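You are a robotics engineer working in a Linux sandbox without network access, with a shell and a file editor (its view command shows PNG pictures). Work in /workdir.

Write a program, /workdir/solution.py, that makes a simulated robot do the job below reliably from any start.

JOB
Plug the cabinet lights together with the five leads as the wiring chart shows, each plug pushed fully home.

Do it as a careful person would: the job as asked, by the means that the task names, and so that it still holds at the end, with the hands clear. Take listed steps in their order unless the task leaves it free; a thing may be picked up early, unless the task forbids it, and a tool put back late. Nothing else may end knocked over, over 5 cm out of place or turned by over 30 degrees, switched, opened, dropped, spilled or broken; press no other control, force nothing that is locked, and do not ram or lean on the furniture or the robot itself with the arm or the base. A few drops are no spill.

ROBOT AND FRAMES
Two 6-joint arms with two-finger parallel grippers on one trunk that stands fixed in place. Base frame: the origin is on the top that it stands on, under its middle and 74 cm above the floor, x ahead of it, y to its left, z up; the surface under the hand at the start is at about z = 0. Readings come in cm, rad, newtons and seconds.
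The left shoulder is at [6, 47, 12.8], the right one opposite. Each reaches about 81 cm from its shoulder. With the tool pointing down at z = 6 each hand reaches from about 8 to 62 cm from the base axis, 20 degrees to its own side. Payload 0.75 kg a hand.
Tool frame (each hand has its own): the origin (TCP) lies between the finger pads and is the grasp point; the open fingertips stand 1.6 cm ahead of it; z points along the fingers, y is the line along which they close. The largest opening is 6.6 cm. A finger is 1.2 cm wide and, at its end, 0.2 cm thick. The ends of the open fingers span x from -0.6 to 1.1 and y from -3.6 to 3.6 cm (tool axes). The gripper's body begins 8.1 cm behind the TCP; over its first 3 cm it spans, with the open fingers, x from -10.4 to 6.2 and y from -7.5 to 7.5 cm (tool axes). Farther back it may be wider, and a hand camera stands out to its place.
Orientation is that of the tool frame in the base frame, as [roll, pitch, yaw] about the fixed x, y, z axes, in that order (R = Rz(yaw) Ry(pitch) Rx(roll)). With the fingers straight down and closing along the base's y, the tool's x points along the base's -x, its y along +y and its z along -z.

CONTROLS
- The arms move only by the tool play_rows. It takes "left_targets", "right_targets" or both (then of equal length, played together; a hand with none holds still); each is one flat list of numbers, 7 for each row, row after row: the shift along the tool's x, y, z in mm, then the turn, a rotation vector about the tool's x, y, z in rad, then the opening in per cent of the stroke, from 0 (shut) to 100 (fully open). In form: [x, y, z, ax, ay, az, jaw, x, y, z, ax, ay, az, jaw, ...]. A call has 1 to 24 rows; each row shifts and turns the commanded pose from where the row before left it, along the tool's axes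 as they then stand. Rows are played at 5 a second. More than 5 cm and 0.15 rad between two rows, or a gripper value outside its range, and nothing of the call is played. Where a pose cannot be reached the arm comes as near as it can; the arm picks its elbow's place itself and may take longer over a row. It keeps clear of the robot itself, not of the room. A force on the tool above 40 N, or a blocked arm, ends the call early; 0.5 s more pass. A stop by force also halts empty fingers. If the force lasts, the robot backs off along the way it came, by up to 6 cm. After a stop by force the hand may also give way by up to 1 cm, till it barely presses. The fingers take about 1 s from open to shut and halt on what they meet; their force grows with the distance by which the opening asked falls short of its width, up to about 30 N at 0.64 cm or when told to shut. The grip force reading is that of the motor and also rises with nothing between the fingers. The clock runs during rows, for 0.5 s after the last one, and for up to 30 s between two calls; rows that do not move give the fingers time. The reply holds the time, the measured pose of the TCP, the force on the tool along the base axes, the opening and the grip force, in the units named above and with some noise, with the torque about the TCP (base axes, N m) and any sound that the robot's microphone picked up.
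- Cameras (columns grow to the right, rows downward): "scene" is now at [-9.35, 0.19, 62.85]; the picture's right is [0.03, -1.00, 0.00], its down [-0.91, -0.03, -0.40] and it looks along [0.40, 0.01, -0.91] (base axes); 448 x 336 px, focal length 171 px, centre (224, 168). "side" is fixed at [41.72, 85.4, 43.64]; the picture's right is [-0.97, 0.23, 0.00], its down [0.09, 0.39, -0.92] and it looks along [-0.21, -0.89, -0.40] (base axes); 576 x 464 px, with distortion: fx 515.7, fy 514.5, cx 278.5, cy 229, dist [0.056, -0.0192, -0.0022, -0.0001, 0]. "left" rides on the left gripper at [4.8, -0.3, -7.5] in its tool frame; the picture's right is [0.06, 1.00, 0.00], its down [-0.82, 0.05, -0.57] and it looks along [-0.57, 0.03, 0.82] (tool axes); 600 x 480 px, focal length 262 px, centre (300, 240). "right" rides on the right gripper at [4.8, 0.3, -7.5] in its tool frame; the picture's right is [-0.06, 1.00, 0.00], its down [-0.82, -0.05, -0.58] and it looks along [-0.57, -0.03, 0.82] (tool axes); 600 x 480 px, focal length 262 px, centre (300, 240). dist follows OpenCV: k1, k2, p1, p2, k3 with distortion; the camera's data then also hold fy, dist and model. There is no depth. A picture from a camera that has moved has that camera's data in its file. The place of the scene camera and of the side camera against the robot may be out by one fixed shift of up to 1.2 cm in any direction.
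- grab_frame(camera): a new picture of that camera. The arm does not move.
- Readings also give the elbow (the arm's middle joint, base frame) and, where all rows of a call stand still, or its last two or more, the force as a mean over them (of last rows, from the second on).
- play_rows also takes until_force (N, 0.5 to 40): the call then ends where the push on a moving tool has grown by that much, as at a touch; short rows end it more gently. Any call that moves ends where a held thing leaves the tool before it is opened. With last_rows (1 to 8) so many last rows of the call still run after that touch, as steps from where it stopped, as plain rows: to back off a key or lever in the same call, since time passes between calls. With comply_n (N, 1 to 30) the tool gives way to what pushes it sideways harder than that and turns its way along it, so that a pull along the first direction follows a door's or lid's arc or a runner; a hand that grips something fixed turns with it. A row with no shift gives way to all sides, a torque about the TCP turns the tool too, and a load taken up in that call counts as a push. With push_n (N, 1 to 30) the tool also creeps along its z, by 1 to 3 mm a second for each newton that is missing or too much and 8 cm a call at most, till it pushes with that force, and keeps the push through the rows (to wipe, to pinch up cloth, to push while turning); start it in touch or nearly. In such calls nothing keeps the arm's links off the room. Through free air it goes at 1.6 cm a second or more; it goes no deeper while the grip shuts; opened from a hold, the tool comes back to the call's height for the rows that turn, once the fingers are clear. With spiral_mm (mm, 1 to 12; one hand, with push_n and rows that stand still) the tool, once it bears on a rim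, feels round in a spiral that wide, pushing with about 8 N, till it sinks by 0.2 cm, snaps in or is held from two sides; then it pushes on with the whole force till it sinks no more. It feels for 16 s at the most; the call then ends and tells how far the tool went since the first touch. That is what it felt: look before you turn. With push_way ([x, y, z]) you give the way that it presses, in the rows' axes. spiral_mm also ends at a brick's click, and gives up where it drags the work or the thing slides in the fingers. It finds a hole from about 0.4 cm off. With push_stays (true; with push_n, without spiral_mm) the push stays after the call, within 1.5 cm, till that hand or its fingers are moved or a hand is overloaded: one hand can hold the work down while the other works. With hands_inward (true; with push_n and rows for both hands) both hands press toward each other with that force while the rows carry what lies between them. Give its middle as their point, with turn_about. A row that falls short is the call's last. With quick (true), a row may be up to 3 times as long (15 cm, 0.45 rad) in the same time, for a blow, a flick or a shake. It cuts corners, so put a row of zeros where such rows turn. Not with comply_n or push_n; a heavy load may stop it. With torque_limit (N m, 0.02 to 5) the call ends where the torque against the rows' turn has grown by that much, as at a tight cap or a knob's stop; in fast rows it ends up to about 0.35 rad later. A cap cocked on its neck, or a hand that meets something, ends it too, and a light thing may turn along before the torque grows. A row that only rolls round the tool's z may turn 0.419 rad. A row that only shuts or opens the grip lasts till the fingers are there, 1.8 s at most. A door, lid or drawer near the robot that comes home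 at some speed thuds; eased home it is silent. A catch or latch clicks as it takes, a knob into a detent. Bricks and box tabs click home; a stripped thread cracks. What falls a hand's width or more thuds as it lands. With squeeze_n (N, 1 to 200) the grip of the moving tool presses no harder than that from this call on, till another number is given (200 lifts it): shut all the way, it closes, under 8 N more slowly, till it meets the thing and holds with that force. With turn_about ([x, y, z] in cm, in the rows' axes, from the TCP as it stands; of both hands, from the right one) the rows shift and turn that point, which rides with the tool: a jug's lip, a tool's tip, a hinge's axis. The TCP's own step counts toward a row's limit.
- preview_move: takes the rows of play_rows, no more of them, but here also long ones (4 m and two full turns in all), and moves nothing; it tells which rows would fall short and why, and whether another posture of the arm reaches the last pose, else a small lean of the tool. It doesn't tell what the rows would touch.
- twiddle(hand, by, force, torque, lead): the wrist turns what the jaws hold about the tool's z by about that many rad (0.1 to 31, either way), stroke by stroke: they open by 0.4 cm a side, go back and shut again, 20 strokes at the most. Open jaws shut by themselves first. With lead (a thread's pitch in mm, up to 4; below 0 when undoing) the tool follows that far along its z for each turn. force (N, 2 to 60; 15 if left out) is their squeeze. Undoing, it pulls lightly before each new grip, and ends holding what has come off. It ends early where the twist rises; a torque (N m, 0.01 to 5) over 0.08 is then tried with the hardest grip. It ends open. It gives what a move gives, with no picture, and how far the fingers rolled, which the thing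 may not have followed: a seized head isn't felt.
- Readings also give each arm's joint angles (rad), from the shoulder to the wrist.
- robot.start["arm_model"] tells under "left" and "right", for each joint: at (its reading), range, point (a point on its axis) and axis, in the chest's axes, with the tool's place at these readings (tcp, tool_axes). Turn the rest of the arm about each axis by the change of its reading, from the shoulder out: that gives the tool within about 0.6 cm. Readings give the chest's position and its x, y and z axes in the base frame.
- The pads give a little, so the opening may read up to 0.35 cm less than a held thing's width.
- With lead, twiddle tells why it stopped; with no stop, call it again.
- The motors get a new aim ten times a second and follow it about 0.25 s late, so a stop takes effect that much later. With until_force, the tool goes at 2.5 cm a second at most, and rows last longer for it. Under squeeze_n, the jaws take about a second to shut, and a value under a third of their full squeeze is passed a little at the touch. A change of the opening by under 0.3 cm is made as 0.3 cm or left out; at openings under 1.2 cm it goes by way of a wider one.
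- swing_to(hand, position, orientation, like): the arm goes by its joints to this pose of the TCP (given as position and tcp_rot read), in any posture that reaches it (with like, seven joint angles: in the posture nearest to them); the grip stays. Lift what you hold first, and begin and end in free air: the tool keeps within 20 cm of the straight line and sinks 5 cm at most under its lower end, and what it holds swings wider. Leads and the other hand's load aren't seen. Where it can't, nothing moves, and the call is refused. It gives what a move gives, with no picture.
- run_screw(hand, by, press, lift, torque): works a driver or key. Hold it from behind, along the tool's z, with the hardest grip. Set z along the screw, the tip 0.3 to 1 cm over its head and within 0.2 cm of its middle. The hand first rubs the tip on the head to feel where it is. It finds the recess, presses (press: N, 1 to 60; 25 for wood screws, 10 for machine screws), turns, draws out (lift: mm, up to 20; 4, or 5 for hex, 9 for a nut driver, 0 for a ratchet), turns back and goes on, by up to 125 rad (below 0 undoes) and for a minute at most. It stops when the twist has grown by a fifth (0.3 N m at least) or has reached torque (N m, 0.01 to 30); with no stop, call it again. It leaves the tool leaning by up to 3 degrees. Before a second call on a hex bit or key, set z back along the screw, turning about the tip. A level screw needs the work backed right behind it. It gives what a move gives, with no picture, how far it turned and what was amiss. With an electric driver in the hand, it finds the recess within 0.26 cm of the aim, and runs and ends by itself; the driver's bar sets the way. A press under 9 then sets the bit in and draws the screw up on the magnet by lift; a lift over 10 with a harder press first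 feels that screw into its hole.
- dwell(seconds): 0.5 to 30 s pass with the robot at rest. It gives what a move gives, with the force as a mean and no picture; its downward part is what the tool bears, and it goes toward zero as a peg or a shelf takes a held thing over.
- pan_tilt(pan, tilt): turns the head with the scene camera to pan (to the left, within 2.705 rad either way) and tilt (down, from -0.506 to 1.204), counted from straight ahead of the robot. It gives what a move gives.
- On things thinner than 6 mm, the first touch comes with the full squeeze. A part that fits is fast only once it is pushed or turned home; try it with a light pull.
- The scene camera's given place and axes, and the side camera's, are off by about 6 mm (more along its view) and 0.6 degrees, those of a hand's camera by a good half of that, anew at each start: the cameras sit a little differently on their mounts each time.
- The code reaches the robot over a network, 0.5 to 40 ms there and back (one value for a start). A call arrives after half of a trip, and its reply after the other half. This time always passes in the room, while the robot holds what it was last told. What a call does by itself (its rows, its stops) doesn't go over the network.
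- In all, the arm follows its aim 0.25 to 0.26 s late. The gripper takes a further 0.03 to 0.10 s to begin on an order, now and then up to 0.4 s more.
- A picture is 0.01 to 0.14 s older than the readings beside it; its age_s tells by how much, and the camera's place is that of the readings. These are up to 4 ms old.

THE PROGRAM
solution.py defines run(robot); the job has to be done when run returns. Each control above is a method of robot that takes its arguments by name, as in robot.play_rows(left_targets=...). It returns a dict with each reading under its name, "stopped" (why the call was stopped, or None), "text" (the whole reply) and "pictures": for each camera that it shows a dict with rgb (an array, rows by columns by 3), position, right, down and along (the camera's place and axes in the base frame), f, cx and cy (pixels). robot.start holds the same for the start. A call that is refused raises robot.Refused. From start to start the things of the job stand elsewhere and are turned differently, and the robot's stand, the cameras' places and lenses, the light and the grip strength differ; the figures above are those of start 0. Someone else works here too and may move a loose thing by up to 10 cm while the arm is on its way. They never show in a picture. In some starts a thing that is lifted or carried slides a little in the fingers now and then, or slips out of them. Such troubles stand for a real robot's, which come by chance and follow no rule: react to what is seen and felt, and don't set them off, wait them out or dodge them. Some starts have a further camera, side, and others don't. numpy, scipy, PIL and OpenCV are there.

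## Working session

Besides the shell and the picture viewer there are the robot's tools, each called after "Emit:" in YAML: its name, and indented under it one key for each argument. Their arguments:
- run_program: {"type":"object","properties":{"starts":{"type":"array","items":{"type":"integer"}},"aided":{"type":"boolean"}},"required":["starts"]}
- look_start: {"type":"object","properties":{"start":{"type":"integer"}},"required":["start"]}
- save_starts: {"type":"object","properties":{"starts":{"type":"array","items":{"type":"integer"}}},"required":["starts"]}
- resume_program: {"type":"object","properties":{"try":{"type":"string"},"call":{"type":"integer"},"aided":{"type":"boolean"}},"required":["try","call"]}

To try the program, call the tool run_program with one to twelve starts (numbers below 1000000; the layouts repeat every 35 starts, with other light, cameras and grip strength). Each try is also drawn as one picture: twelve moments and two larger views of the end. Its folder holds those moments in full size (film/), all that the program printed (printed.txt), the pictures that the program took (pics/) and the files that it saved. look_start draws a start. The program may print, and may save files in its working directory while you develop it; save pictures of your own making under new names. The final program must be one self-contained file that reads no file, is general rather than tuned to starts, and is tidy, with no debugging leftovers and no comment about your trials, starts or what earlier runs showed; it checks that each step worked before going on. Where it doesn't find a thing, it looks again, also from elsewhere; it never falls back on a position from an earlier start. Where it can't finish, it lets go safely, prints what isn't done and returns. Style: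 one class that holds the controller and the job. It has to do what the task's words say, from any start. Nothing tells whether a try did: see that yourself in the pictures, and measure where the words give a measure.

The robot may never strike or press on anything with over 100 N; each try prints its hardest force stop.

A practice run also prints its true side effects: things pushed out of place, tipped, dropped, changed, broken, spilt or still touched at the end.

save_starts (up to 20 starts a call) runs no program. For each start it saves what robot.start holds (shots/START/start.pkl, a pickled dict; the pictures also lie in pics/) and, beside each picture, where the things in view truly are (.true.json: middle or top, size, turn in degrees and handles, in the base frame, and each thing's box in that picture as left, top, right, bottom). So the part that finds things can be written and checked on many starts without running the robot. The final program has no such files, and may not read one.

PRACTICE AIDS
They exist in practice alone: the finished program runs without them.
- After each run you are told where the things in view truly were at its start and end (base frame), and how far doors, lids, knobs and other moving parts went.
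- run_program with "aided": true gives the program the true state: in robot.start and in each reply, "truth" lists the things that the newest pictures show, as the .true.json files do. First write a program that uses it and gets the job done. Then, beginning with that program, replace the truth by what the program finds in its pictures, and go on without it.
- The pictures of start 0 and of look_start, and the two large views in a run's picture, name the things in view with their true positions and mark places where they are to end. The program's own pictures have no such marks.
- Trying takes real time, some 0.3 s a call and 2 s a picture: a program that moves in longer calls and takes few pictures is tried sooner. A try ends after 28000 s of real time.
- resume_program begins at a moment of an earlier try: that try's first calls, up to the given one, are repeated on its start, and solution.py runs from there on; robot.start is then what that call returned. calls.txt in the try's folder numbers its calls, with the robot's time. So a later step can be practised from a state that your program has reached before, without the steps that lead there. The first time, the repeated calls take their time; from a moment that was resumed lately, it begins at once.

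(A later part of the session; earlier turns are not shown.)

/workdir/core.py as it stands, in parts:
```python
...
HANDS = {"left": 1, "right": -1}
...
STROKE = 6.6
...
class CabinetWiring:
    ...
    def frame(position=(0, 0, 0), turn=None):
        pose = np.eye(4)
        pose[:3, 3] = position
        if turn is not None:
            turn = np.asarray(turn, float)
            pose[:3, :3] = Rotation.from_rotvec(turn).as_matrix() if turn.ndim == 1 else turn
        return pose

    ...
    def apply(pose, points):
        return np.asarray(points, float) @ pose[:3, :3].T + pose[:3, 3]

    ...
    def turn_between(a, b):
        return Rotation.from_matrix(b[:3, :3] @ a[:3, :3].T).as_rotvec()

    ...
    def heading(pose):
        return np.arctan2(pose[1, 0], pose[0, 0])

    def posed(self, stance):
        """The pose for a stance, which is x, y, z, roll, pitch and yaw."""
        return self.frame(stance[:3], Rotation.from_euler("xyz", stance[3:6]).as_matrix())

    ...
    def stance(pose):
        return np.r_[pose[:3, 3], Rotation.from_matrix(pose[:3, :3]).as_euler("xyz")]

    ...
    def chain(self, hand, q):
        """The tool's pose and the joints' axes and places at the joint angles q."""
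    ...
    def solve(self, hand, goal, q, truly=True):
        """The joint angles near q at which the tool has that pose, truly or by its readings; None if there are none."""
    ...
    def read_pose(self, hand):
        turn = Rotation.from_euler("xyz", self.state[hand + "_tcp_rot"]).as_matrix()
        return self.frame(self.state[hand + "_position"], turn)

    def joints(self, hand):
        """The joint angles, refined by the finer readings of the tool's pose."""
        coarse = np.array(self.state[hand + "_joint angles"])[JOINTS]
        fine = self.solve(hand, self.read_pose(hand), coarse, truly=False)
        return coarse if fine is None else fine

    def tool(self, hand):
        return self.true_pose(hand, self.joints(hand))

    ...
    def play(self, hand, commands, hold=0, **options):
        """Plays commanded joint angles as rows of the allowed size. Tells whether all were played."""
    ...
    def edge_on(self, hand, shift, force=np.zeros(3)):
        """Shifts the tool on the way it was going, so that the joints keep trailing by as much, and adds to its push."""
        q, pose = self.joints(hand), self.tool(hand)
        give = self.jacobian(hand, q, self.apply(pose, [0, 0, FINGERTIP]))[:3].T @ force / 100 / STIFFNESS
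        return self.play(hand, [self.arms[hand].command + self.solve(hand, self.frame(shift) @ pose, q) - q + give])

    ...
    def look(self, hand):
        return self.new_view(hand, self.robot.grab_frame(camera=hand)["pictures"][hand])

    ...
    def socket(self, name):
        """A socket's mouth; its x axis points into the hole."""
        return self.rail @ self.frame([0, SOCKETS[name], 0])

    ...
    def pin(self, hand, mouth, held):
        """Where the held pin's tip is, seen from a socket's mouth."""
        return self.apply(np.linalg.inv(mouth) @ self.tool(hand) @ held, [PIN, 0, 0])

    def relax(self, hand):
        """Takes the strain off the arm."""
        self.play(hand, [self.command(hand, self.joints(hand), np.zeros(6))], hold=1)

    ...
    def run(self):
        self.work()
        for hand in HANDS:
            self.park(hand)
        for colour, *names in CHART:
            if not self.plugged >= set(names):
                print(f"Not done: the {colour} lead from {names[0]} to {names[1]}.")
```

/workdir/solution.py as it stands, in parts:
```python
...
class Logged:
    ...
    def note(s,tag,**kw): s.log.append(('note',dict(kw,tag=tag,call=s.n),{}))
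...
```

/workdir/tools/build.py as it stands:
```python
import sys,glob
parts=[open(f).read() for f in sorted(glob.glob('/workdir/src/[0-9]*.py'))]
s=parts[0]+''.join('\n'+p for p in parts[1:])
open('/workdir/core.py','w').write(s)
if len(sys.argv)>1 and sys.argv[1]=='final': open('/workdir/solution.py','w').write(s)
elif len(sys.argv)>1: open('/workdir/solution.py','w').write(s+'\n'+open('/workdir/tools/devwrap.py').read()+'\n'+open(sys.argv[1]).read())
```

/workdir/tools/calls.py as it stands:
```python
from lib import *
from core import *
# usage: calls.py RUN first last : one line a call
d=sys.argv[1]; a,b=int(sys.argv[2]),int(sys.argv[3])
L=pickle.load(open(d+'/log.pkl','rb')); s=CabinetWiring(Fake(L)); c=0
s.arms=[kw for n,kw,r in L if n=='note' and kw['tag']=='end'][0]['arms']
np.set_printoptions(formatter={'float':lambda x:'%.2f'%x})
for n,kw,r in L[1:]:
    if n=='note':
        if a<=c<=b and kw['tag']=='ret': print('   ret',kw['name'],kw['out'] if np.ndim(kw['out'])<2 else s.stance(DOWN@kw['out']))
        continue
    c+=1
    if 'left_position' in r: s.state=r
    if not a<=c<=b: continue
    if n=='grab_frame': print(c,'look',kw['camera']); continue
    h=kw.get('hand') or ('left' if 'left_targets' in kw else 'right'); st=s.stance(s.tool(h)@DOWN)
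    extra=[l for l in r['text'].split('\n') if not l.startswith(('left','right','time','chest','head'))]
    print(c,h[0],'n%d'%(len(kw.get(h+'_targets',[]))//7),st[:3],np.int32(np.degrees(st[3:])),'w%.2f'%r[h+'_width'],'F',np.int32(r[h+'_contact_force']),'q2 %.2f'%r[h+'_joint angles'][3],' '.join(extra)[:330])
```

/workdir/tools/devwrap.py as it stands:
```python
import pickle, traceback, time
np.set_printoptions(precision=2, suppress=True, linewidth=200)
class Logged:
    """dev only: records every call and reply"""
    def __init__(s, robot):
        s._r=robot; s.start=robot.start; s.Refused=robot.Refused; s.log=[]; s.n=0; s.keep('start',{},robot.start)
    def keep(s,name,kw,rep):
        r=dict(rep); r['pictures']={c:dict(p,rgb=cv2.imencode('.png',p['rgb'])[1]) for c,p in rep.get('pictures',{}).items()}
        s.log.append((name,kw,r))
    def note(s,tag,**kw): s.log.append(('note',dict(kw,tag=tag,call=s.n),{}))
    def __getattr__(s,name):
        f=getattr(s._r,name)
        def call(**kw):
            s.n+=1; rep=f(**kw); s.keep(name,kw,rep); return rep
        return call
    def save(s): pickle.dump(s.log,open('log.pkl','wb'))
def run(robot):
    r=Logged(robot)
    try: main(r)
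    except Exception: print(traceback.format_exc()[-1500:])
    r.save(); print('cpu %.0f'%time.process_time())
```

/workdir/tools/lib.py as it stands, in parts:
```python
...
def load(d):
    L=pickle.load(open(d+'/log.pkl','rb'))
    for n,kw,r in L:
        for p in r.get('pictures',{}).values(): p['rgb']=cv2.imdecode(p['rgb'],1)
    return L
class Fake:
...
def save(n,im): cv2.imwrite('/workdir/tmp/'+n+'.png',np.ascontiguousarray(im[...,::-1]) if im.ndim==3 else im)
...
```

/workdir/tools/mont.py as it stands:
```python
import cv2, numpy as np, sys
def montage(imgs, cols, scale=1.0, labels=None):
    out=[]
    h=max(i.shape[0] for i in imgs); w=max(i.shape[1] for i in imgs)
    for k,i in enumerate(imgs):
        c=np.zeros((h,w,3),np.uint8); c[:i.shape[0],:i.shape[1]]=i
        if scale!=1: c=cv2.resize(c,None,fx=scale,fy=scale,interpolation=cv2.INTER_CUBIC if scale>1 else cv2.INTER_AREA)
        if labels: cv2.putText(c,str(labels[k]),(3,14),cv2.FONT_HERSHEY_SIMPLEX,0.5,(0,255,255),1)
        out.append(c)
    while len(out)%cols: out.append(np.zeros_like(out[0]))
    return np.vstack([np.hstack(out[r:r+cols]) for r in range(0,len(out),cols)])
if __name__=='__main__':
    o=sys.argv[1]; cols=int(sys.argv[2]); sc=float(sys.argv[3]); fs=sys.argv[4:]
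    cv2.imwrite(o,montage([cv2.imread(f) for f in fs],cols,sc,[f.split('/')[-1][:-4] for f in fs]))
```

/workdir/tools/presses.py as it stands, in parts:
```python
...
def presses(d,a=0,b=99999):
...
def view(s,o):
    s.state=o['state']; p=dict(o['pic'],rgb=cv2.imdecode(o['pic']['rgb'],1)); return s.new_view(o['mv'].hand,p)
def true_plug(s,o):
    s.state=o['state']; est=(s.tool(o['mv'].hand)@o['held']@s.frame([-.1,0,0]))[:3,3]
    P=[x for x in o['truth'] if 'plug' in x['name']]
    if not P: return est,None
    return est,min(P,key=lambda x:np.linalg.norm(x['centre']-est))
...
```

```bash
cd /workdir && cat > tmp/d5.py <<'E'
from presses import *
np.set_printoptions(formatter={'float':lambda x:'%.1f'%x})
for st in (7,5,0):
    s,O=presses('runs/015_start%d'%st); ry=s.heading(s.rail)
    for o in O:
        if not o['press']: continue
        est,P=true_plug(s,o); loc=s.apply(np.linalg.inv(s.socket(o['mv'].socket)),P['centre']); q=o['press'][0][-1]
        if loc[0]>-1.75 and P['tilt']>70: print(st,o['call'],o['mv'].socket,o['press'][1],'x%.2f'%loc[0],'tilt',P['tilt'],'yaw',P['yaw'],'rot',np.degrees(q['rot']-[0,0,ry]),'F',np.array(q['F']),'off',10*q['off'],' '.join('%.0f'%(100*q['depth']) for q in o['press'][0]))
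E
./py tmp/d5.py; ./py tools/calls.py runs/015_start7 86 100 | cut -c1-250
```

```text
7 93 driver OUT False x-1.35 tilt 90 yaw 72.0 rot [0.9 0.7 -0.9] F [-37.4 6.7 -4.1] off [1.4 0.0] 19 20 33 38 43 44 49 67 68 68 67 67
7 157 light A True x-1.67 tilt 88 yaw -3.0 rot [0.3 -0.1 -0.5] F [-22.8 2.4 -9.6] off [1.3 -0.1] 6 13 22 26 33 38 38 42 49 52 89
7 212 splitter A True x-1.38 tilt 90 yaw 166.0 rot [0.2 0.1 -0.3] F [-13.6 7.9 0.4] off [0.0 0.2] 15 33 40 51 88
7 441 driver OUT False x-1.35 tilt 88 yaw 150.0 rot [0.7 0.6 -0.4] F [-37.1 6.9 -1.1] off [1.2 0.1] 16 25 39 41 47 51 66 76 76 76 76 75
7 463 driver OUT False x-1.35 tilt 87 yaw 169.0 rot [0.5 0.4 -0.9] F [-36.5 5.0 -2.4] off [1.2 0.5] 13 25 32 37 44 48 54 78 77 77 77 77
7 513 driver OUT False x-1.34 tilt 86 yaw -178.0 rot [0.0 0.1 -2.4] F [-33.9 -0.9 -1.1] off [-1.2 1.2] 0 2 13 29 31 37 40 44 44 50 52 75
7 576 driver OUT True x-1.25 tilt 87 yaw 167.0 rot [0.2 0.3 -1.0] F [-22.0 2.9 -3.2] off [0.2 0.3] 14 25 31 40 44 56 66 82
7 637 sensor IN True x-1.21 tilt 90 yaw -135.0 rot [0.1 0.1 -0.6] F [-12.9 2.2 -1.1] off [0.4 0.7] 5 15 32 39 42 74
5 86 light B True x-1.33 tilt 89 yaw 64.0 rot [-0.6 0.6 0.6] F [-17.2 -2.9 -4.7] off [0.2 0.0] 9 16 25 32 38 43 73
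5 210 splitter B False x-1.69 tilt 89 yaw -140.0 rot [-0.5 0.3 1.2] F [-22.5 -2.9 -5.5] off [-0.0 -0.6] 6 13 20 28 31 40 43 48 54 57
5 358 splitter B True x-1.49 tilt 88 yaw -167.0 rot [0.1 -0.1 0.6] F [-21.0 -2.6 -1.8] off [-0.2 0.3] 9 9 10 10 30 34 39 43 53 81
5 413 driver OUT True x-1.69 tilt 91 yaw 1.0 rot [0.1 0.5 0.1] F [-15.1 3.5 0.0] off [0.0 -0.0] 1 14 19 29 32 65
5 470 sensor IN True x-1.64 tilt 91 yaw -175.0 rot [0.2 0.3 -0.0] F [-13.9 3.7 1.8] off [0.4 0.2] 8 21 30 60 74
5 524 splitter IN True x-1.56 tilt 91 yaw -27.0 rot [-0.2 -0.2 0.2] F [-13.0 0.1 1.7] off [-0.2 -0.1] 7 21 31 42 49 88
5 724 sensor OUT True x-1.61 tilt 88 yaw -2.0 rot [0.1 0.2 -0.1] F [-23.2 6.6 1.8] off [-0.2 0.9] -3 7 15 26 30 35 37 80
5 784 splitter A True x-1.63 tilt 86 yaw 177.0 rot [-0.1 0.0 -0.1] F [-21.8 8.8 0.5] off [-0.1 0.3] -4 10 18 22 24 27 65
5 839 light A True x-1.40 tilt 90 yaw 67.0 rot [-0.2 0.4 0.7] F [-18.6 -3.6 -2.8] off [0.0 0.0] 9 17 29 33 37 46 89
5 904 light C False x-1.56 tilt 84 yaw 4.0 rot [-0.2 1.2 1.2] F [-36.0 -3.1 -3.6] off [0.3 0.3] 2 15 19 23 25 28 33 35 37 43 56 56
0 94 light B False x-1.73 tilt 88 yaw 4.0 rot [-0.5 1.2 0.5] F [-22.9 -8.4 6.9] off [0.3 0.4] -19 -19 -19 -19 -18
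0 110 light B True x-0.83 tilt 89 yaw -19.0 rot [-0.1 0.2 0.1] F [-17.8 -3.0 0.1] off [-0.1 0.4] -2 3 17 22 48 65
0 164 splitter B True x-0.62 tilt 91 yaw 19.0 rot [0.2 -0.1 -0.6] F [-14.9 7.0 0.1] off [0.7 0.2] 9 27 31 43 81
0 225 light A True x-0.74 tilt 91 yaw -177.0 rot [-0.2 0.3 0.4] F [-27.9 -5.5 1.3] off [-0.2 0.8] -3 3 10 16 20 25 28 36 60 77
0 280 splitter A True x-0.67 tilt 93 yaw 9.0 rot [0.4 -0.3 -0.7] F [-13.0 3.2 -1.9] off [0.8 0.3] 6 15 31 38 45 80
0 336 splitter C True x-0.66 tilt 91 yaw 20.0 rot [0.0 -0.1 -0.7] F [-18.2 9.9 -1.0] off [0.8 0.5] 3 19 27 33 43 80
0 392 sensor IN True x-0.43 tilt 90 yaw -78.0 rot [0.2 0.1 -0.8] F [-13.1 1.1 -6.4] off [0.8 -0.6] 9 25 36 38 47 57 96
0 452 driver OUT True x-0.36 tilt 90 yaw 93.0 rot [0.5 0.5 -0.7] F [-12.8 2.9 -4.1] off [0.9 -0.3] 8 23 32 42 56 80
0 509 sensor OUT True x-0.47 tilt 89 yaw 130.0 rot [0.7 0.7 -0.8] F [-20.1 3.5 -5.7] off [1.0 -1.2] 1 9 20 29 34 39 77
0 568 light C True x-1.02 tilt 93 yaw 176.0 rot [-0.5 0.7 0.2] F [-22.3 -3.2 -2.8] off [0.1 -0.0] -8 2 7 14 18 41 54
0 631 splitter IN True x-0.63 tilt 86 yaw -17.0 rot [1.3 0.7 -1.7] F [-30.4 8.8 -6.4] off [1.6 -1.1] 10 15 24 30 38 42 43 45 48 51 76
86 l n1 [33.54 23.43 4.58] [0 0 0] w1.08 F [-21   1  -9] q2 1.96 
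87 l n1 [33.55 23.45 4.58] [0 0 0] w1.10 F [-25   2  -6] q2 1.96 
88 l n1 [33.55 23.46 4.58] [0 0 0] w1.10 F [-29   3  -5] q2 1.96 
89 l n1 [33.55 23.47 4.58] [0 0 0] w1.10 F [-35   4  -3] q2 1.96 
90 l n1 [33.55 23.48 4.59] [0 0 0] w1.10 F [-37   6  -4] q2 1.95 
91 l n1 [33.60 23.34 4.56] [0 0 0] w1.10 F [ 2 -2  2] q2 1.94 stops so far: 1, the hardest at 40 N stopped in row 1 (left hand): the force on the tool passed its limit at 40 N (the readings are from after the stop); the commanded pose is now the meas
92 l n2 [33.60 23.36 4.57] [0 0 0] w1.08 F [ 2 -2 -9] q2 1.94 stops so far: 1, the hardest at 40 N
   ret press False
93 look left
94 l n5 [33.42 23.31 4.81] [ 0 -1  0] w1.10 F [ 21 -13 -16] q2 1.98 stops so far: 1, the hardest at 40 N
95 l n7 [33.24 23.33 4.97] [-1 -3  1] w1.10 F [ 12  -3 -15] q2 2.01 stops so far: 1, the hardest at 40 N
   ret plug_in False
96 l n7 [26.87 23.24 5.56] [ 0 -1  1] w0.00 F [0 0 0] q2 2.15 stops so far: 1, the hardest at 40 N stopped in row 5 (left hand): the held thing left the tool; the commanded pose is now the measured one
97 l n5 [25.37 22.93 2.60] [0 0 1] w0.00 F [0 0 1] q2 2.20 stops so far: 1, the hardest at 40 N
98 l n2 [25.31 23.01 2.51] [0 0 1] w2.20 F [1 0 1] q2 2.21 stops so far: 1, the hardest at 40 N
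99 l n5 [25.32 22.87 5.31] [-1  0  1] w2.20 F [ 0  0 -3] q2 2.18 stops so far: 1, the hardest at 40 N
100 l n4 [25.29 22.82 9.82] [-1 -1  1] w2.20 F [ 0  1 -3] q2 2.11 stops so far: 1, the hardest at 40 N
   ret connect False
```

```bash
cd /workdir && ./py tools/calls.py runs/015_start5 138 152 | cut -c1-170;  ./py tools/calls.py runs/015_start5 205 218 | cut -c1-170; ./py tools/calls.py runs/015_start7 436 447 | cut -c1-150
```

```text
138 l n1 [28.24 -4.81 4.77] [0 0 0] w1.08 F [-10  -3   6] q2 0.79 
139 l n1 [28.25 -4.82 4.78] [0 0 0] w1.08 F [-19  13   0] q2 0.79 
140 l n1 [28.28 -4.82 4.78] [0 0 0] w1.08 F [-15  -2   3] q2 0.79 
141 l n1 [28.33 -4.84 4.76] [0 0 0] w1.08 F [-20   5   1] q2 0.79 
142 l n1 [28.57 -4.79 4.72] [0 0 0] w1.08 F [-1  5 -3] q2 0.79 stops so far: 1 stopped in row 1 (left hand): the arm was blocked; the commanded pose is now the measured o
143 l n2 [28.56 -4.78 4.75] [0 0 0] w1.08 F [ -2   6 -11] q2 0.79 stops so far: 1
   ret press False
144 look left
145 l n4 [28.53 -4.72 4.72] [0 0 0] w1.08 F [ 12 -20  -8] q2 0.84 stops so far: 1
146 l n7 [28.45 -4.63 4.90] [-1 -1  0] w1.12 F [  4   0 -16] q2 0.89 stops so far: 1
   ret plug_in False
147 l n7 [28.42 -4.64 4.91] [-3 -2  2] w1.12 F [-1  0 -1] q2 0.97 stops so far: 2, the hardest at 40 N stopped in row 4 (left hand): the force on the tool passed its limi
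148 l n10 [19.66 -5.04 3.61] [0 0 0] w0.25 F [0 1 0] q2 1.10 stops so far: 2, the hardest at 40 N
149 l n2 [19.71 -5.02 3.62] [0 0 0] w2.16 F [ 0  0 -1] q2 1.10 stops so far: 2, the hardest at 40 N
150 l n5 [19.65 -5.14 7.17] [-1  0  0] w2.16 F [ 1  0 -2] q2 1.05 stops so far: 2, the hardest at 40 N
151 l n3 [19.69 -5.16 10.29] [-2  0  0] w2.16 F [ 0 -1 -2] q2 0.99 stops so far: 2, the hardest at 40 N
   ret connect False
152 l n3 [19.77 -5.17 12.69] [-2 -1  0] w2.16 F [ 0 -1 -1] q2 0.94 stops so far: 2, the hardest at 40 N
205 r n1 [28.65 -4.87 4.50] [0 0 0] w1.08 F [-19  -5  -7] q2 1.42 stops so far: 2, the hardest at 40 N
206 r n1 [28.71 -4.86 4.51] [0 0 0] w1.08 F [-24  -4  -6] q2 1.41 stops so far: 2, the hardest at 40 N
207 r n1 [28.74 -4.86 4.52] [0 0 0] w1.08 F [-22  -2  -5] q2 1.41 stops so far: 2, the hardest at 40 N
208 r n1 [28.97 -4.83 4.46] [0 0 0] w1.08 F [ 0  0 -3] q2 1.41 stops so far: 3, the hardest at 40 N stopped in row 1 (right hand): the arm was blocked (hand on something 
209 r n2 [28.97 -4.83 4.47] [0 0 0] w1.08 F [  0   0 -12] q2 1.41 stops so far: 3, the hardest at 40 N
   ret press False
210 look right
211 r n4 [28.95 -4.85 4.49] [0 0 0] w1.08 F [ 11  16 -12] q2 1.43 stops so far: 3, the hardest at 40 N
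212 r n8 [28.83 -4.86 4.70] [ 2 -2 -1] w1.12 F [  8   6 -19] q2 1.47 stops so far: 3, the hardest at 40 N
   ret plug_in False
213 r n7 [28.45 -4.88 4.95] [ 3 -3 -3] w1.12 F [-3 -6  0] q2 1.51 stops so far: 4, the hardest at 40 N stopped in row 4 (right hand): the force on the tool passed its lim
214 r n10 [21.04 -4.60 3.08] [ 1  0 -2] w1.08 F [ 0 -1  1] q2 1.62 stops so far: 4, the hardest at 40 N
215 r n2 [20.94 -4.72 2.95] [ 0  0 -2] w2.20 F [-1 -3  1] q2 1.62 stops so far: 4, the hardest at 40 N
216 r n5 [21.27 -4.53 6.15] [ 1  0 -2] w2.20 F [ 0  0 -3] q2 1.58 stops so far: 4, the hardest at 40 N
217 r n4 [21.47 -4.36 10.19] [ 2 -1 -2] w2.20 F [ 0  0 -3] q2 1.51 stops so far: 4, the hardest at 40 N
   ret connect False
218 r n3 [21.60 -4.31 12.54] [ 2 -1 -2] w2.20 F [ 0  0 -3] q2 1.47 stops so far: 4, the hardest at 40 N
436 l n1 [33.56 23.43 4.58] [0 0 0] w1.10 F [-30   4  -3] q2 1.96 stops so far: 8, the hardest at 42 N
437 l n1 [33.56 23.43 4.60] [0 0 0] w1.10 F [-32   5  -4] q2 1.95 stops so far: 8, the hardest at 42 N
438 l n1 [33.56 23.44 4.60] [0 0 0] w1.10 F [-37   6  -1] q2 1.95 stops so far: 8, the hardest at 42 N
439 l n1 [33.59 23.32 4.57] [0 0 0] w1.10 F [ 2 -3  2] q2 1.95 stops so far: 9, the hardest at 42 N stopped in row 1 (left hand): the force on the too
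440 l n2 [33.59 23.32 4.57] [0 0 0] w1.10 F [0 0 0] q2 1.95 stops so far: 9, the hardest at 42 N
   ret press False
441 look left
442 l n5 [33.32 23.31 4.55] [ 0 -1  0] w1.10 F [17 -9 -9] q2 1.98 stops so far: 9, the hardest at 42 N
443 l n7 [31.20 23.37 4.57] [0 0 0] w1.10 F [-4  2  0] q2 2.03 stops so far: 9, the hardest at 42 N
444 look left
445 l n1 [31.88 23.26 4.50] [0 0 0] w1.10 F [-3  2  0] q2 2.01 stops so far: 9, the hardest at 42 N
446 l n1 [32.16 23.26 4.49] [0 0 0] w1.10 F [-4  2  0] q2 2.00 stops so far: 9, the hardest at 42 N
447 l n1 [32.45 23.37 4.56] [0 0 0] w1.10 F [-3  4  0] q2 2.00 stops so far: 9, the hardest at 42 N
```

```bash
cd /workdir && cat > tmp/d6.py <<'E'
from presses import *
ims=[]
for st,calls in ((5,(144,210,277,358,904)),(7,(93,441,463,513,576))):
    s,O=presses('runs/015_start%d'%st); row=[]
    for o in O:
        if o['call'] in calls:
            est,P=true_plug(s,o); print(st,o['call'],P)
            v=view(s,o); im=v.rgb[190:300,255:345].copy(); im=cv2.resize(np.uint8(255*(im/255)**.7),None,fx=4,fy=4,interpolation=cv2.INTER_CUBIC); cv2.putText(im,'%d %s'%(o['call'],o['press'][1]),(2,12),0,.45,(0,255,0)); row.append(im)
    ims.append(np.hstack(row))
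save('a',np.vstack(ims))
E
./py tmp/d6.py | cut -c1-260
```

```text
5 144 {'name': 'white plug', 'centre': [28.4, -4.5, 3.5], 'size': [1.2, 1.2, 4.6], 'yaw': 166.0, 'tilt': 88, 'foot_top_z': [2.8, 4.2]}
5 210 {'name': 'white plug', 'centre': [28.5, -4.5, 3.4], 'size': [1.2, 1.2, 4.6], 'yaw': -140.0, 'tilt': 89, 'foot_top_z': [2.8, 4.1]}
5 277 {'name': 'white plug', 'centre': [28.4, -4.5, 3.4], 'size': [1.2, 1.2, 4.6], 'yaw': -153.0, 'tilt': 90, 'foot_top_z': [2.8, 4.0]}
5 358 {'name': 'white plug', 'centre': [28.7, -4.5, 3.5], 'size': [1.2, 1.2, 4.6], 'yaw': -167.0, 'tilt': 88, 'foot_top_z': [2.8, 4.1]}
5 904 {'name': 'white plug', 'centre': [28.4, -31.5, 3.6], 'size': [1.2, 1.2, 4.6], 'yaw': 4.0, 'tilt': 84, 'foot_top_z': [2.8, 4.5]}
7 93 {'name': 'red plug', 'centre': [33.5, 23.0, 3.4], 'size': [1.2, 1.2, 4.6], 'yaw': 72.0, 'tilt': 90, 'foot_top_z': [2.8, 4.0]}
7 441 {'name': 'red plug', 'centre': [33.5, 23.0, 3.5], 'size': [1.2, 1.2, 4.6], 'yaw': 150.0, 'tilt': 88, 'foot_top_z': [2.8, 4.2]}
7 463 {'name': 'red plug', 'centre': [33.5, 23.0, 3.5], 'size': [1.2, 1.2, 4.6], 'yaw': 169.0, 'tilt': 87, 'foot_top_z': [2.8, 4.2]}
7 513 {'name': 'red plug', 'centre': [33.5, 23.1, 3.5], 'size': [1.2, 1.2, 4.6], 'yaw': -178.0, 'tilt': 86, 'foot_top_z': [2.8, 4.3]}
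7 576 {'name': 'red plug', 'centre': [33.6, 23.0, 3.5], 'size': [1.2, 1.2, 4.6], 'yaw': 167.0, 'tilt': 87, 'foot_top_z': [2.8, 4.2]}
```

View /workdir/tmp/a.png

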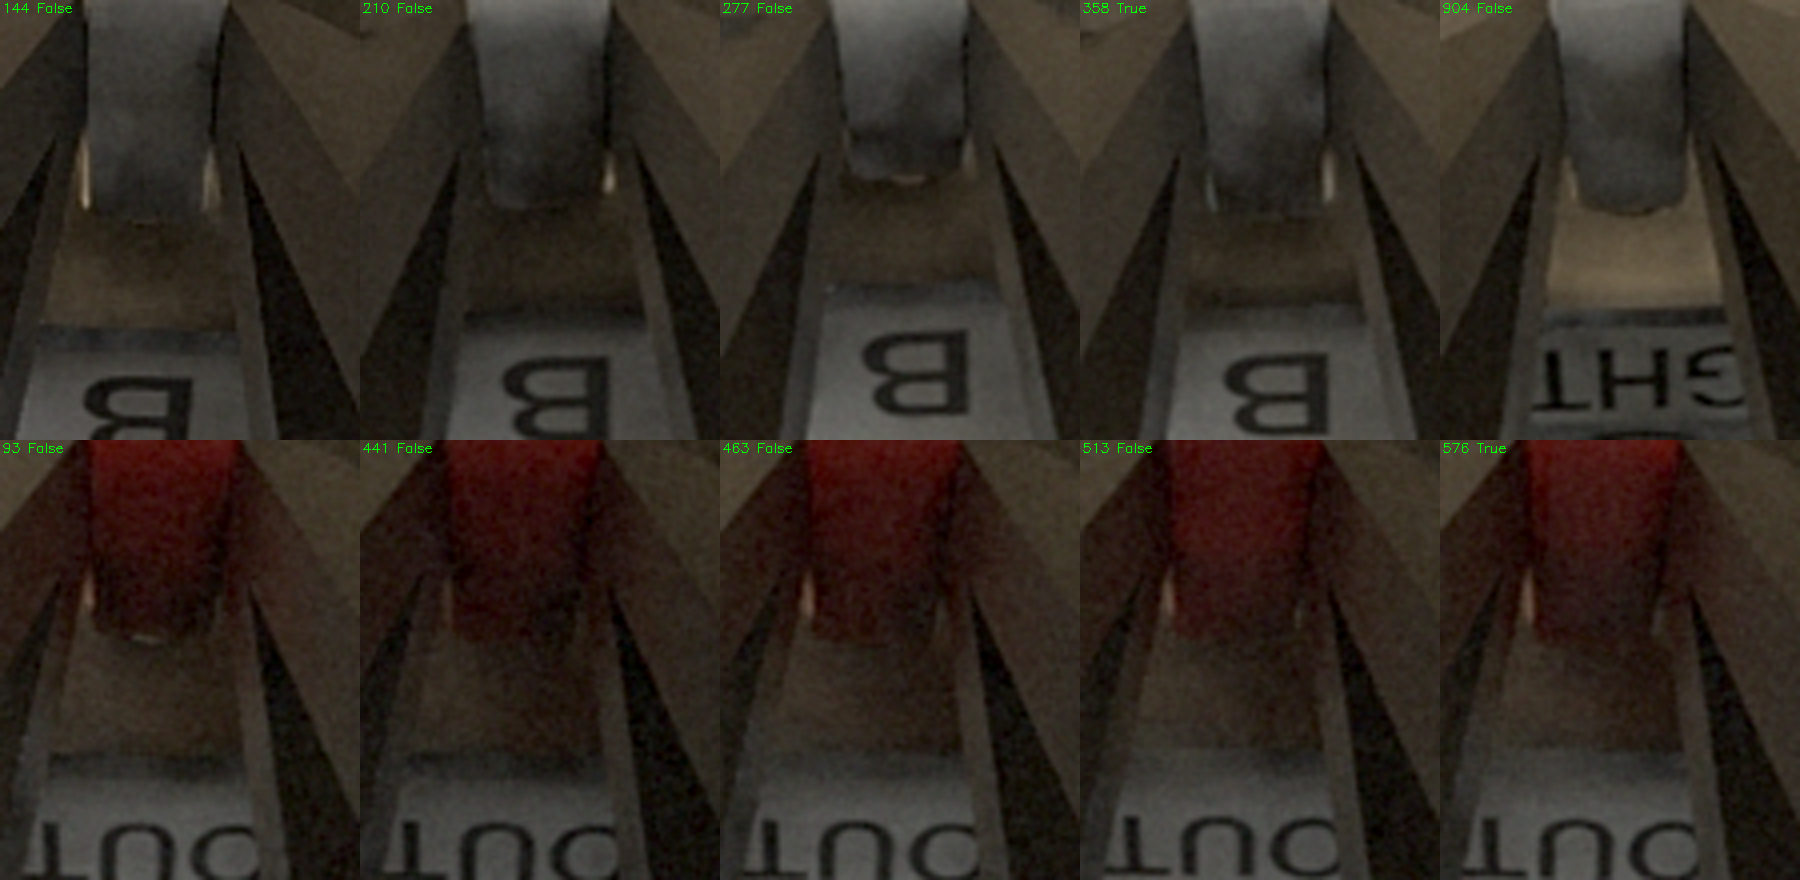

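```bash
cd /workdir && head -5 runs/015_start7/calls.txt && sed -n '434,440p' runs/015_start7/calls.txt | cut -c1-150 && cat > tools/resume.py <<'E'
# usage: resume.py RUN CALL MAIN.py : builds a dev solution.py that goes on from that call with the job's state as it was
from lib import *
from core import *
import base64,subprocess,zlib
d,call,main=sys.argv[1],int(sys.argv[2]),sys.argv[3]
L=pickle.load(open('runs/'+d+'/log.pkl','rb')); s=CabinetWiring(Fake(L)); c=0; X={}
for n,kw,r in L[1:]:
    if n=='note':
        if kw['tag']=='plan':
            s.arms=pickle.loads(kw['arms']); X.update(rail=kw['rail'],plugged=kw['plugged'],leads=kw['leads'],setbacks=kw['setbacks'],move=kw['move']); X.update(kw.get('more',{}))
            cmd={h:s.chain(h,s.arms[h].command)[0] for h in HANDS}
        if kw['tag']=='aim': X.update(held=kw['held'],mouth=kw['mouth'])
        if kw['tag']=='held': X.update(held=kw['held'])
        continue
    if c==call: break
    c+=1
    if 'left_position' in r: s.state=r
    if 'rail' not in X: continue
    for h in HANDS:
        if n=='play_rows' and h+'_targets' in kw:
            for row in np.reshape(kw[h+'_targets'],(-1,7)): cmd[h]=cmd[h]@s.frame(row[:3]/10,row[3:6]); s.arms[h].jaw=row[6]*STROKE/100
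            if r['stopped']: cmd[h]=s.read_pose(h)
        if n=='swing_to' and kw['hand']==h: cmd[h]=s.posed([*kw['position'],*kw['orientation']])
for h in HANDS: s.arms[h].command=s.solve(h,cmd[h],s.joints(h),truly=False)
X.update(arms=s.arms,state={k:v for k,v in s.state.items() if k!='pictures'})
start=dict(L[0][2]); start['pictures']={c:{k:v for k,v in p.items() if k!='rgb'} for c,p in start['pictures'].items()}
blob=base64.b64encode(zlib.compress(pickle.dumps((start,X)))).decode()
open('tmp/resumed.py','w').write('''import base64,zlib
def restore(r):
    start,X=pickle.loads(zlib.decompress(base64.b64decode(%r)))
    r.start=start; r.log[0]=('start',{},start); s=CabinetWiring(r); s.__dict__.update(X); return s
'''%blob+open(main).read())
subprocess.run(['python3','tools/build.py','tmp/resumed.py']); print('built',len(blob))
E
cat > tools/exp4.py <<'E'
def main(r):
    s=restore(r); h=s.move.hand; mouth,held=s.mouth,s.held
    def show(t): print(t,s.pin(h,mouth,held),np.degrees(s.stance(np.linalg.inv(mouth)@s.tool(h)@held)[3:]),np.int32(s.state[h+'_contact_force']),s.state[h+'_width'],'SNAP' if 'snap' in s.state['text'] else '',s.state['stopped'] or '')
    def turn(v):
        q,pose=s.joints(h),s.tool(h); c=s.frame(mouth[:3,3])@s.frame([0,0,0],v)@s.frame(-mouth[:3,3])
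        s.play(h,[s.arms[h].command+s.solve(h,c@pose,q)-q],hold=1)
    s.play(h,[],hold=1); show('start')
    for k,v in enumerate(([0,0,.06],[0,0,-.12],[0,0,.06],[0,.06,0],[0,-.12,0],[0,.06,0])):
        turn(np.array(v)); show('turn %s'%v)
    s.look(h)
    r.note('end',arms=s.arms,rail=s.rail,plugged=s.plugged)
E
./py tools/resume.py 015_start7 435 tools/exp4.py
```

```text
1 0.8 s swing_to
2 1.6 s swing_to
3 3.9 s play_rows
4 5.0 s play_rows
5 5.0 s grab_frame
434 452.9 s play_rows
435 453.6 s play_rows
436 454.4 s play_rows
437 455.1 s play_rows
438 455.8 s play_rows
439 456.7 s play_rows
440 457.6 s play_rows
built 23880
```

Emit:
resume_program:
  try: "015_start7"
  call: 435
  aided: true

```text
start 7: the program ran to its end; ended at 460 s after 8 calls; force stops 7, the hardest at 42 N; side effects: ul red lead p is still touched; picture: runs/017_start7/film.png
truly, at the start (base frame, cm): red lead middle [20.0, 10.0, 0.4]; red plug middle [20.9, 23.0, 0.6], turned -91.0 degrees; red plug middle [18.3, -2.9, 0.6], turned -107.0 degrees; yellow lead middle [30.9, -26.6, 0.3]; yellow plug middle [26.1, -14.5, 0.6], turned -61.0 degrees; yellow plug middle [35.7, -38.8, 0.6], turned -68.0 degrees; white lead middle [12.4, -9.9, 0.2]; white plug middle [12.7, 9.9, 0.6], turned -86.0 degrees; white plug middle [7.9, -29.3, 0.6], turned -107.0 degrees; white lead middle [20.2, 16.4, 0.2]; white plug middle [15.7, 35.9, 0.6], turned -75.0 degrees; white plug middle [23.9, -3.2, 0.6], turned -81.0 degrees; white lead middle [31.0, -3.2, 0.2]; white plug middle [29.9, 16.8, 0.6], turned -84.0 degrees; white plug middle [32.0, -23.3, 0.6], turned -89.0 degrees; wiring chart middle [58.3, 9.9, 13.3], turned -83.0 degrees
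truly, at the end (base frame, cm): red lead middle [25.8, 14.9, 1.4]; red plug middle [33.5, 23.0, 3.5], turned 161.0 degrees; red plug middle [19.6, 3.8, 0.6], turned -135.0 degrees; yellow lead middle [30.9, -26.6, 0.3]; yellow plug middle [26.1, -14.5, 0.6], turned -61.0 degrees; yellow plug middle [35.7, -38.8, 0.6], turned -68.0 degrees; white lead middle [12.4, -9.9, 0.2]; white plug middle [12.7, 9.9, 0.6], turned -86.0 degrees; white plug middle [7.9, -29.3, 0.6], turned -107.0 degrees; white lead middle [24.3, -1.0, 1.5]; white plug middle [33.7, 4.5, 3.4], turned 84.0 degrees; white plug middle [33.6, -10.5, 3.4], turned -170.0 degrees; white lead middle [31.0, -3.2, 0.2]; white plug middle [29.9, 16.8, 0.6], turned -84.0 degrees; white plug middle [32.0, -23.3, 0.6], turned -89.0 degrees; wiring chart middle [58.3, 9.9, 13.3], turned -83.0 degrees
start [0.78 0.08 0.02] [ 0.48  0.32 -0.67] [-26   4  -1] 1.1  
turn [0, 0, 0.06] [0.79 0.1  0.03] [0.65 0.12 0.54] [-25   4  -2] 1.08 SNAP 
turn [0, 0, -0.12] [0.72 0.06 0.03] [ 0.68  0.57 -2.56] [-29   5  -2] 1.1  
turn [0, 0, 0.06] [0.77 0.08 0.03] [ 0.63  0.49 -1.07] [-24   3  -1] 1.1  
turn [0, 0.06, 0] [ 0.7   0.09 -0.  ] [ 0.71  3.61 -0.02] [-29   5  -1] 1.1  
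turn [0, -0.12, 0] [0.87 0.09 0.05] [ 0.93 -2.3  -0.03] [-20  -1   6] 1.1  
turn [0, 0.06, 0] [0.81 0.08 0.03] [ 0.69 -0.18 -0.07] [-29   5   0] 1.1  
cpu 1
```

```bash
cd /workdir && cat > tmp/d7.py <<'E'
from lib import *
from core import *
np.set_printoptions(formatter={'float':lambda x:'%.0f'%x})
ok=[]
for d in sorted(glob.glob('runs/015*')):
    L=pickle.load(open(d+'/log.pkl','rb')); s=CabinetWiring(Fake(L)); c=0; cmd=None; prev=None; inpress=False
    for n,kw,r in L[1:]:
        if n=='note':
            if kw['tag']=='plan': s.arms=pickle.loads(kw['arms']); cmd={h:s.chain(h,s.arms[h].command)[0] for h in HANDS}
            inpress=kw['tag']=='press'; continue
        c+=1; before=s.state
        if cmd and n=='play_rows':
            h='left' if 'left_targets' in kw else 'right'
            for row in np.reshape(kw[h+'_targets'],(-1,7)): cmd[h]=cmd[h]@s.frame(row[:3]/10,row[3:6])
            if inpress:
                q=s.joints(h); qc=s.solve(h,cmd[h],q,truly=False); lag=np.linalg.norm(cmd[h][:3,3]-s.read_pose(h)[:3,3]); ang=np.linalg.norm(s.turn_between(cmd[h],s.read_pose(h)))
                cur=(lag,ang,1000*(qc-q),r['time']-before['time'])
                if r['stopped'] and 'blocked' in r['stopped']: print(d[-1],c,'lag %.1f ang %.2f'%cur[:2],cur[2],'dt %.1f'%cur[3],'| prev %.1f %.2f'%prev[:2],prev[2],'dt %.1f'%prev[3])
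                elif not r['stopped']: ok.append(cur)
                prev=cur
        if 'left_position' in r: s.state=r
        if cmd and r.get('stopped'): cmd[h]=s.read_pose(h)
        inpress=False
ok.sort(key=lambda x:-x[0])
for o in ok[:6]: print('ok %.1f %.2f'%o[:2],o[2],'%.1f'%o[3])
E
./py tmp/d7.py
```

```text
0 629 lag 8.6 ang 0.17 [-137 -23 -42 -69 -43 -5] dt 1.1 | prev 8.1 0.15 [-128 -21 -43 -66 -40 -7] dt 0.8
1 255 lag 8.6 ang 0.15 [-135 -6 -47 -67 -38 -6] dt 1.1 | prev 7.8 0.14 [-121 -3 -49 -60 -27 -8] dt 0.7
1 289 lag 8.8 ang 0.15 [-139 2 -51 -66 -23 -9] dt 1.2 | prev 8.3 0.14 [-131 4 -55 -64 -22 -8] dt 0.7
2 143 lag 8.6 ang 0.15 [-137 -18 -43 -69 -8 5] dt 1.0 | prev 8.1 0.15 [-129 -16 -42 -62 -14 3] dt 0.8
2 203 lag 8.6 ang 0.15 [-137 -24 -33 -66 -15 -6] dt 1.2 | prev 8.1 0.14 [-130 -22 -31 -61 -23 -5] dt 0.7
3 478 lag 10.5 ang 0.16 [-147 -21 -16 -57 -26 -10] dt 1.0 | prev 9.3 0.15 [-129 -29 1 -50 -35 -7] dt 0.8
4 258 lag 9.1 ang 0.15 [-147 1 -18 -73 -17 2] dt 0.6 | prev 8.4 0.14 [-137 1 -15 -66 -24 -1] dt 0.8
4 570 lag 10.1 ang 0.16 [-143 -19 -25 -62 -10 -2] dt 0.9 | prev 9.2 0.15 [-129 -20 -21 -58 -19 1] dt 0.7
5 142 lag 9.7 ang 0.17 [-144 -23 -15 -66 -29 -1] dt 1.0 | prev 8.6 0.15 [-128 -21 -16 -58 -27 -2] dt 0.7
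5 208 lag 9.2 ang 0.16 [-150 -25 -41 -73 -14 -3] dt 1.0 | prev 8.4 0.14 [-137 -22 -42 -66 -7 -4] dt 0.8
5 275 lag 8.2 ang 0.14 [-136 -7 -18 -78 -25 -1] dt 1.0 | prev 7.4 0.13 [-123 -7 -14 -70 -23 0] dt 0.7
5 356 lag 8.4 ang 0.14 [-142 1 -25 -76 -15 -5] dt 1.1 | prev 7.8 0.13 [-132 1 -20 -71 -21 -3] dt 0.7
5 578 lag 9.3 ang 0.14 [-137 7 -22 -54 -14 -3] dt 1.2 | prev 8.0 0.12 [-119 9 -25 -47 -8 -4] dt 0.7
5 595 lag 9.0 ang 0.14 [-132 9 -24 -57 -11 2] dt 1.2 | prev 7.8 0.12 [-114 9 -22 -50 -11 3] dt 0.7
5 612 lag 9.1 ang 0.14 [-133 3 -27 -55 -7 -2] dt 1.2 | prev 7.9 0.12 [-116 4 -24 -48 -8 -2] dt 0.8
5 629 lag 9.1 ang 0.14 [-134 7 -14 -55 -15 -2] dt 1.4 | prev 7.9 0.12 [-117 4 -8 -46 -17 -6] dt 0.7
5 660 lag 9.3 ang 0.14 [-138 2 -8 -55 -3 -2] dt 1.1 | prev 8.1 0.12 [-120 4 -9 -48 -0 -1] dt 0.8
6 268 lag 8.4 ang 0.16 [-138 -28 -45 -73 -16 2] dt 1.0 | prev 8.0 0.15 [-132 -24 -46 -67 -21 2] dt 0.7
7 155 lag 8.0 ang 0.16 [-131 -28 -42 -71 -12 10] dt 1.0 | prev 7.6 0.15 [-124 -25 -43 -65 -16 9] dt 0.7
8 547 lag 10.2 ang 0.16 [-140 7 -61 -61 -8 -3] dt 1.1 | prev 9.0 0.14 [-124 6 -58 -52 -4 -8] dt 0.8
ok 9.3 0.15 [-129 -29 1 -50 -35 -7] 0.8
ok 9.2 0.15 [-129 -20 -21 -58 -19 1] 0.7
ok 9.0 0.14 [-124 6 -58 -52 -4 -8] 0.8
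ok 8.6 0.14 [-136 -3 -21 -64 -9 5] 0.8
ok 8.6 0.15 [-128 -21 -16 -58 -27 -2] 0.7
ok 8.4 0.14 [-137 1 -15 -66 -24 -1] 0.8
```

```bash
cd /workdir && cat > tools/exp4.py <<'E'
def main(r):
    s=restore(r); h=s.move.hand; mouth,held=s.mouth,s.held
    def show(t): print(t,s.pin(h,mouth,held),np.degrees(s.stance(np.linalg.inv(mouth)@s.tool(h)@held)[3:]),np.int32(s.state[h+'_contact_force']),s.state[h+'_width'],'SNAP' if 'snap' in s.state['text'] else '',s.state['stopped'] or '',s.state['time'])
    s.play(h,[],hold=1); show('start')
    s.edge_on(h,np.zeros(3),12*mouth[:3,0]); show('big')
    s.relax(h); show('relax')
    s.look(h)
    r.note('end',arms=s.arms,rail=s.rail,plugged=s.plugged)
E
./py tools/resume.py 015_start5 577 tools/exp4.py
```

```text
built 22708
```

Emit:
resume_program:
  try: "015_start5"
  call: 577

```text
start 5: the program ran to its end; ended at 630 s after 4 calls; force stops 2, the hardest at 40 N; side effects: ul yellow lead q is still touched; picture: runs/018_start5/film.png
truly, at the start (base frame, cm): red lead middle [10.7, 8.1, 0.3]; red plug middle [12.2, 21.1, 0.6], turned -85.0 degrees; red plug middle [9.2, -4.9, 0.6], turned -94.0 degrees; yellow lead middle [21.6, -26.1, 0.3]; yellow plug middle [23.1, -13.1, 0.6], turned -95.0 degrees; yellow plug middle [20.4, -39.1, 0.6], turned -92.0 degrees; white lead middle [25.9, -16.5, 0.2]; white plug middle [26.2, 3.5, 0.6], turned -86.0 degrees; white plug middle [27.1, -36.6, 0.6], turned -92.0 degrees; white lead middle [24.6, 12.6, 0.2]; white plug middle [29.2, 32.2, 0.6], turned -102.0 degrees; white plug middle [19.9, -6.9, 0.6], turned -104.0 degrees; white lead middle [26.5, -2.5, 0.4]; white plug middle [26.2, 17.4, 1.0], turned 175.0 degrees; white plug middle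 [23.5, -22.2, 0.6], turned -103.0 degrees; wiring chart middle [52.6, -12.0, 13.3], turned -89.0 degrees
truly, at the end (base frame, cm): red lead middle [21.4, 15.0, 2.5]; red plug middle [28.7, 18.0, 3.4], turned 1.0 degrees; red plug middle [28.7, 12.5, 3.4], turned -175.0 degrees; yellow lead middle [22.7, 8.2, 2.5]; yellow plug middle [28.7, 3.5, 3.4], turned -32.0 degrees; yellow plug middle [28.6, 8.5, 3.4], turned -87.0 degrees; white lead middle [25.7, -16.5, 0.2]; white plug middle [24.7, 3.5, 0.6], turned -84.0 degrees; white plug middle [27.1, -36.6, 0.6], turned -86.0 degrees; white lead middle [24.6, 12.2, 0.2]; white plug middle [29.1, 31.8, 0.6], turned -97.0 degrees; white plug middle [20.3, -7.4, 0.6], turned -107.0 degrees; white lead middle [18.9, -13.8, 1.7]; white plug middle [28.7, -4.5, 3.4], turned -159.0 degrees; white plug middle [28.7, -23.5, 3.4], turned 115.0 degrees; wiring chart middle [52.6, -12.0, 13.3], turned -89.0 degrees
start [ 0.36 -0.02  0.04] [11.4   0.03  0.86] [-20  -7  -1] 1.08   627.7
big [0.85 0.04 0.03] [11.7  -0.47  0.86] [-1 -3 -4] 1.08 SNAP stopped in row 2 (right hand): the arm was blocked; the commanded pose is now the measured one 628.8
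relax [0.85 0.03 0.04] [11.58 -0.48  0.74] [ 0 -4 -7] 1.08   629.7
cpu 1
```

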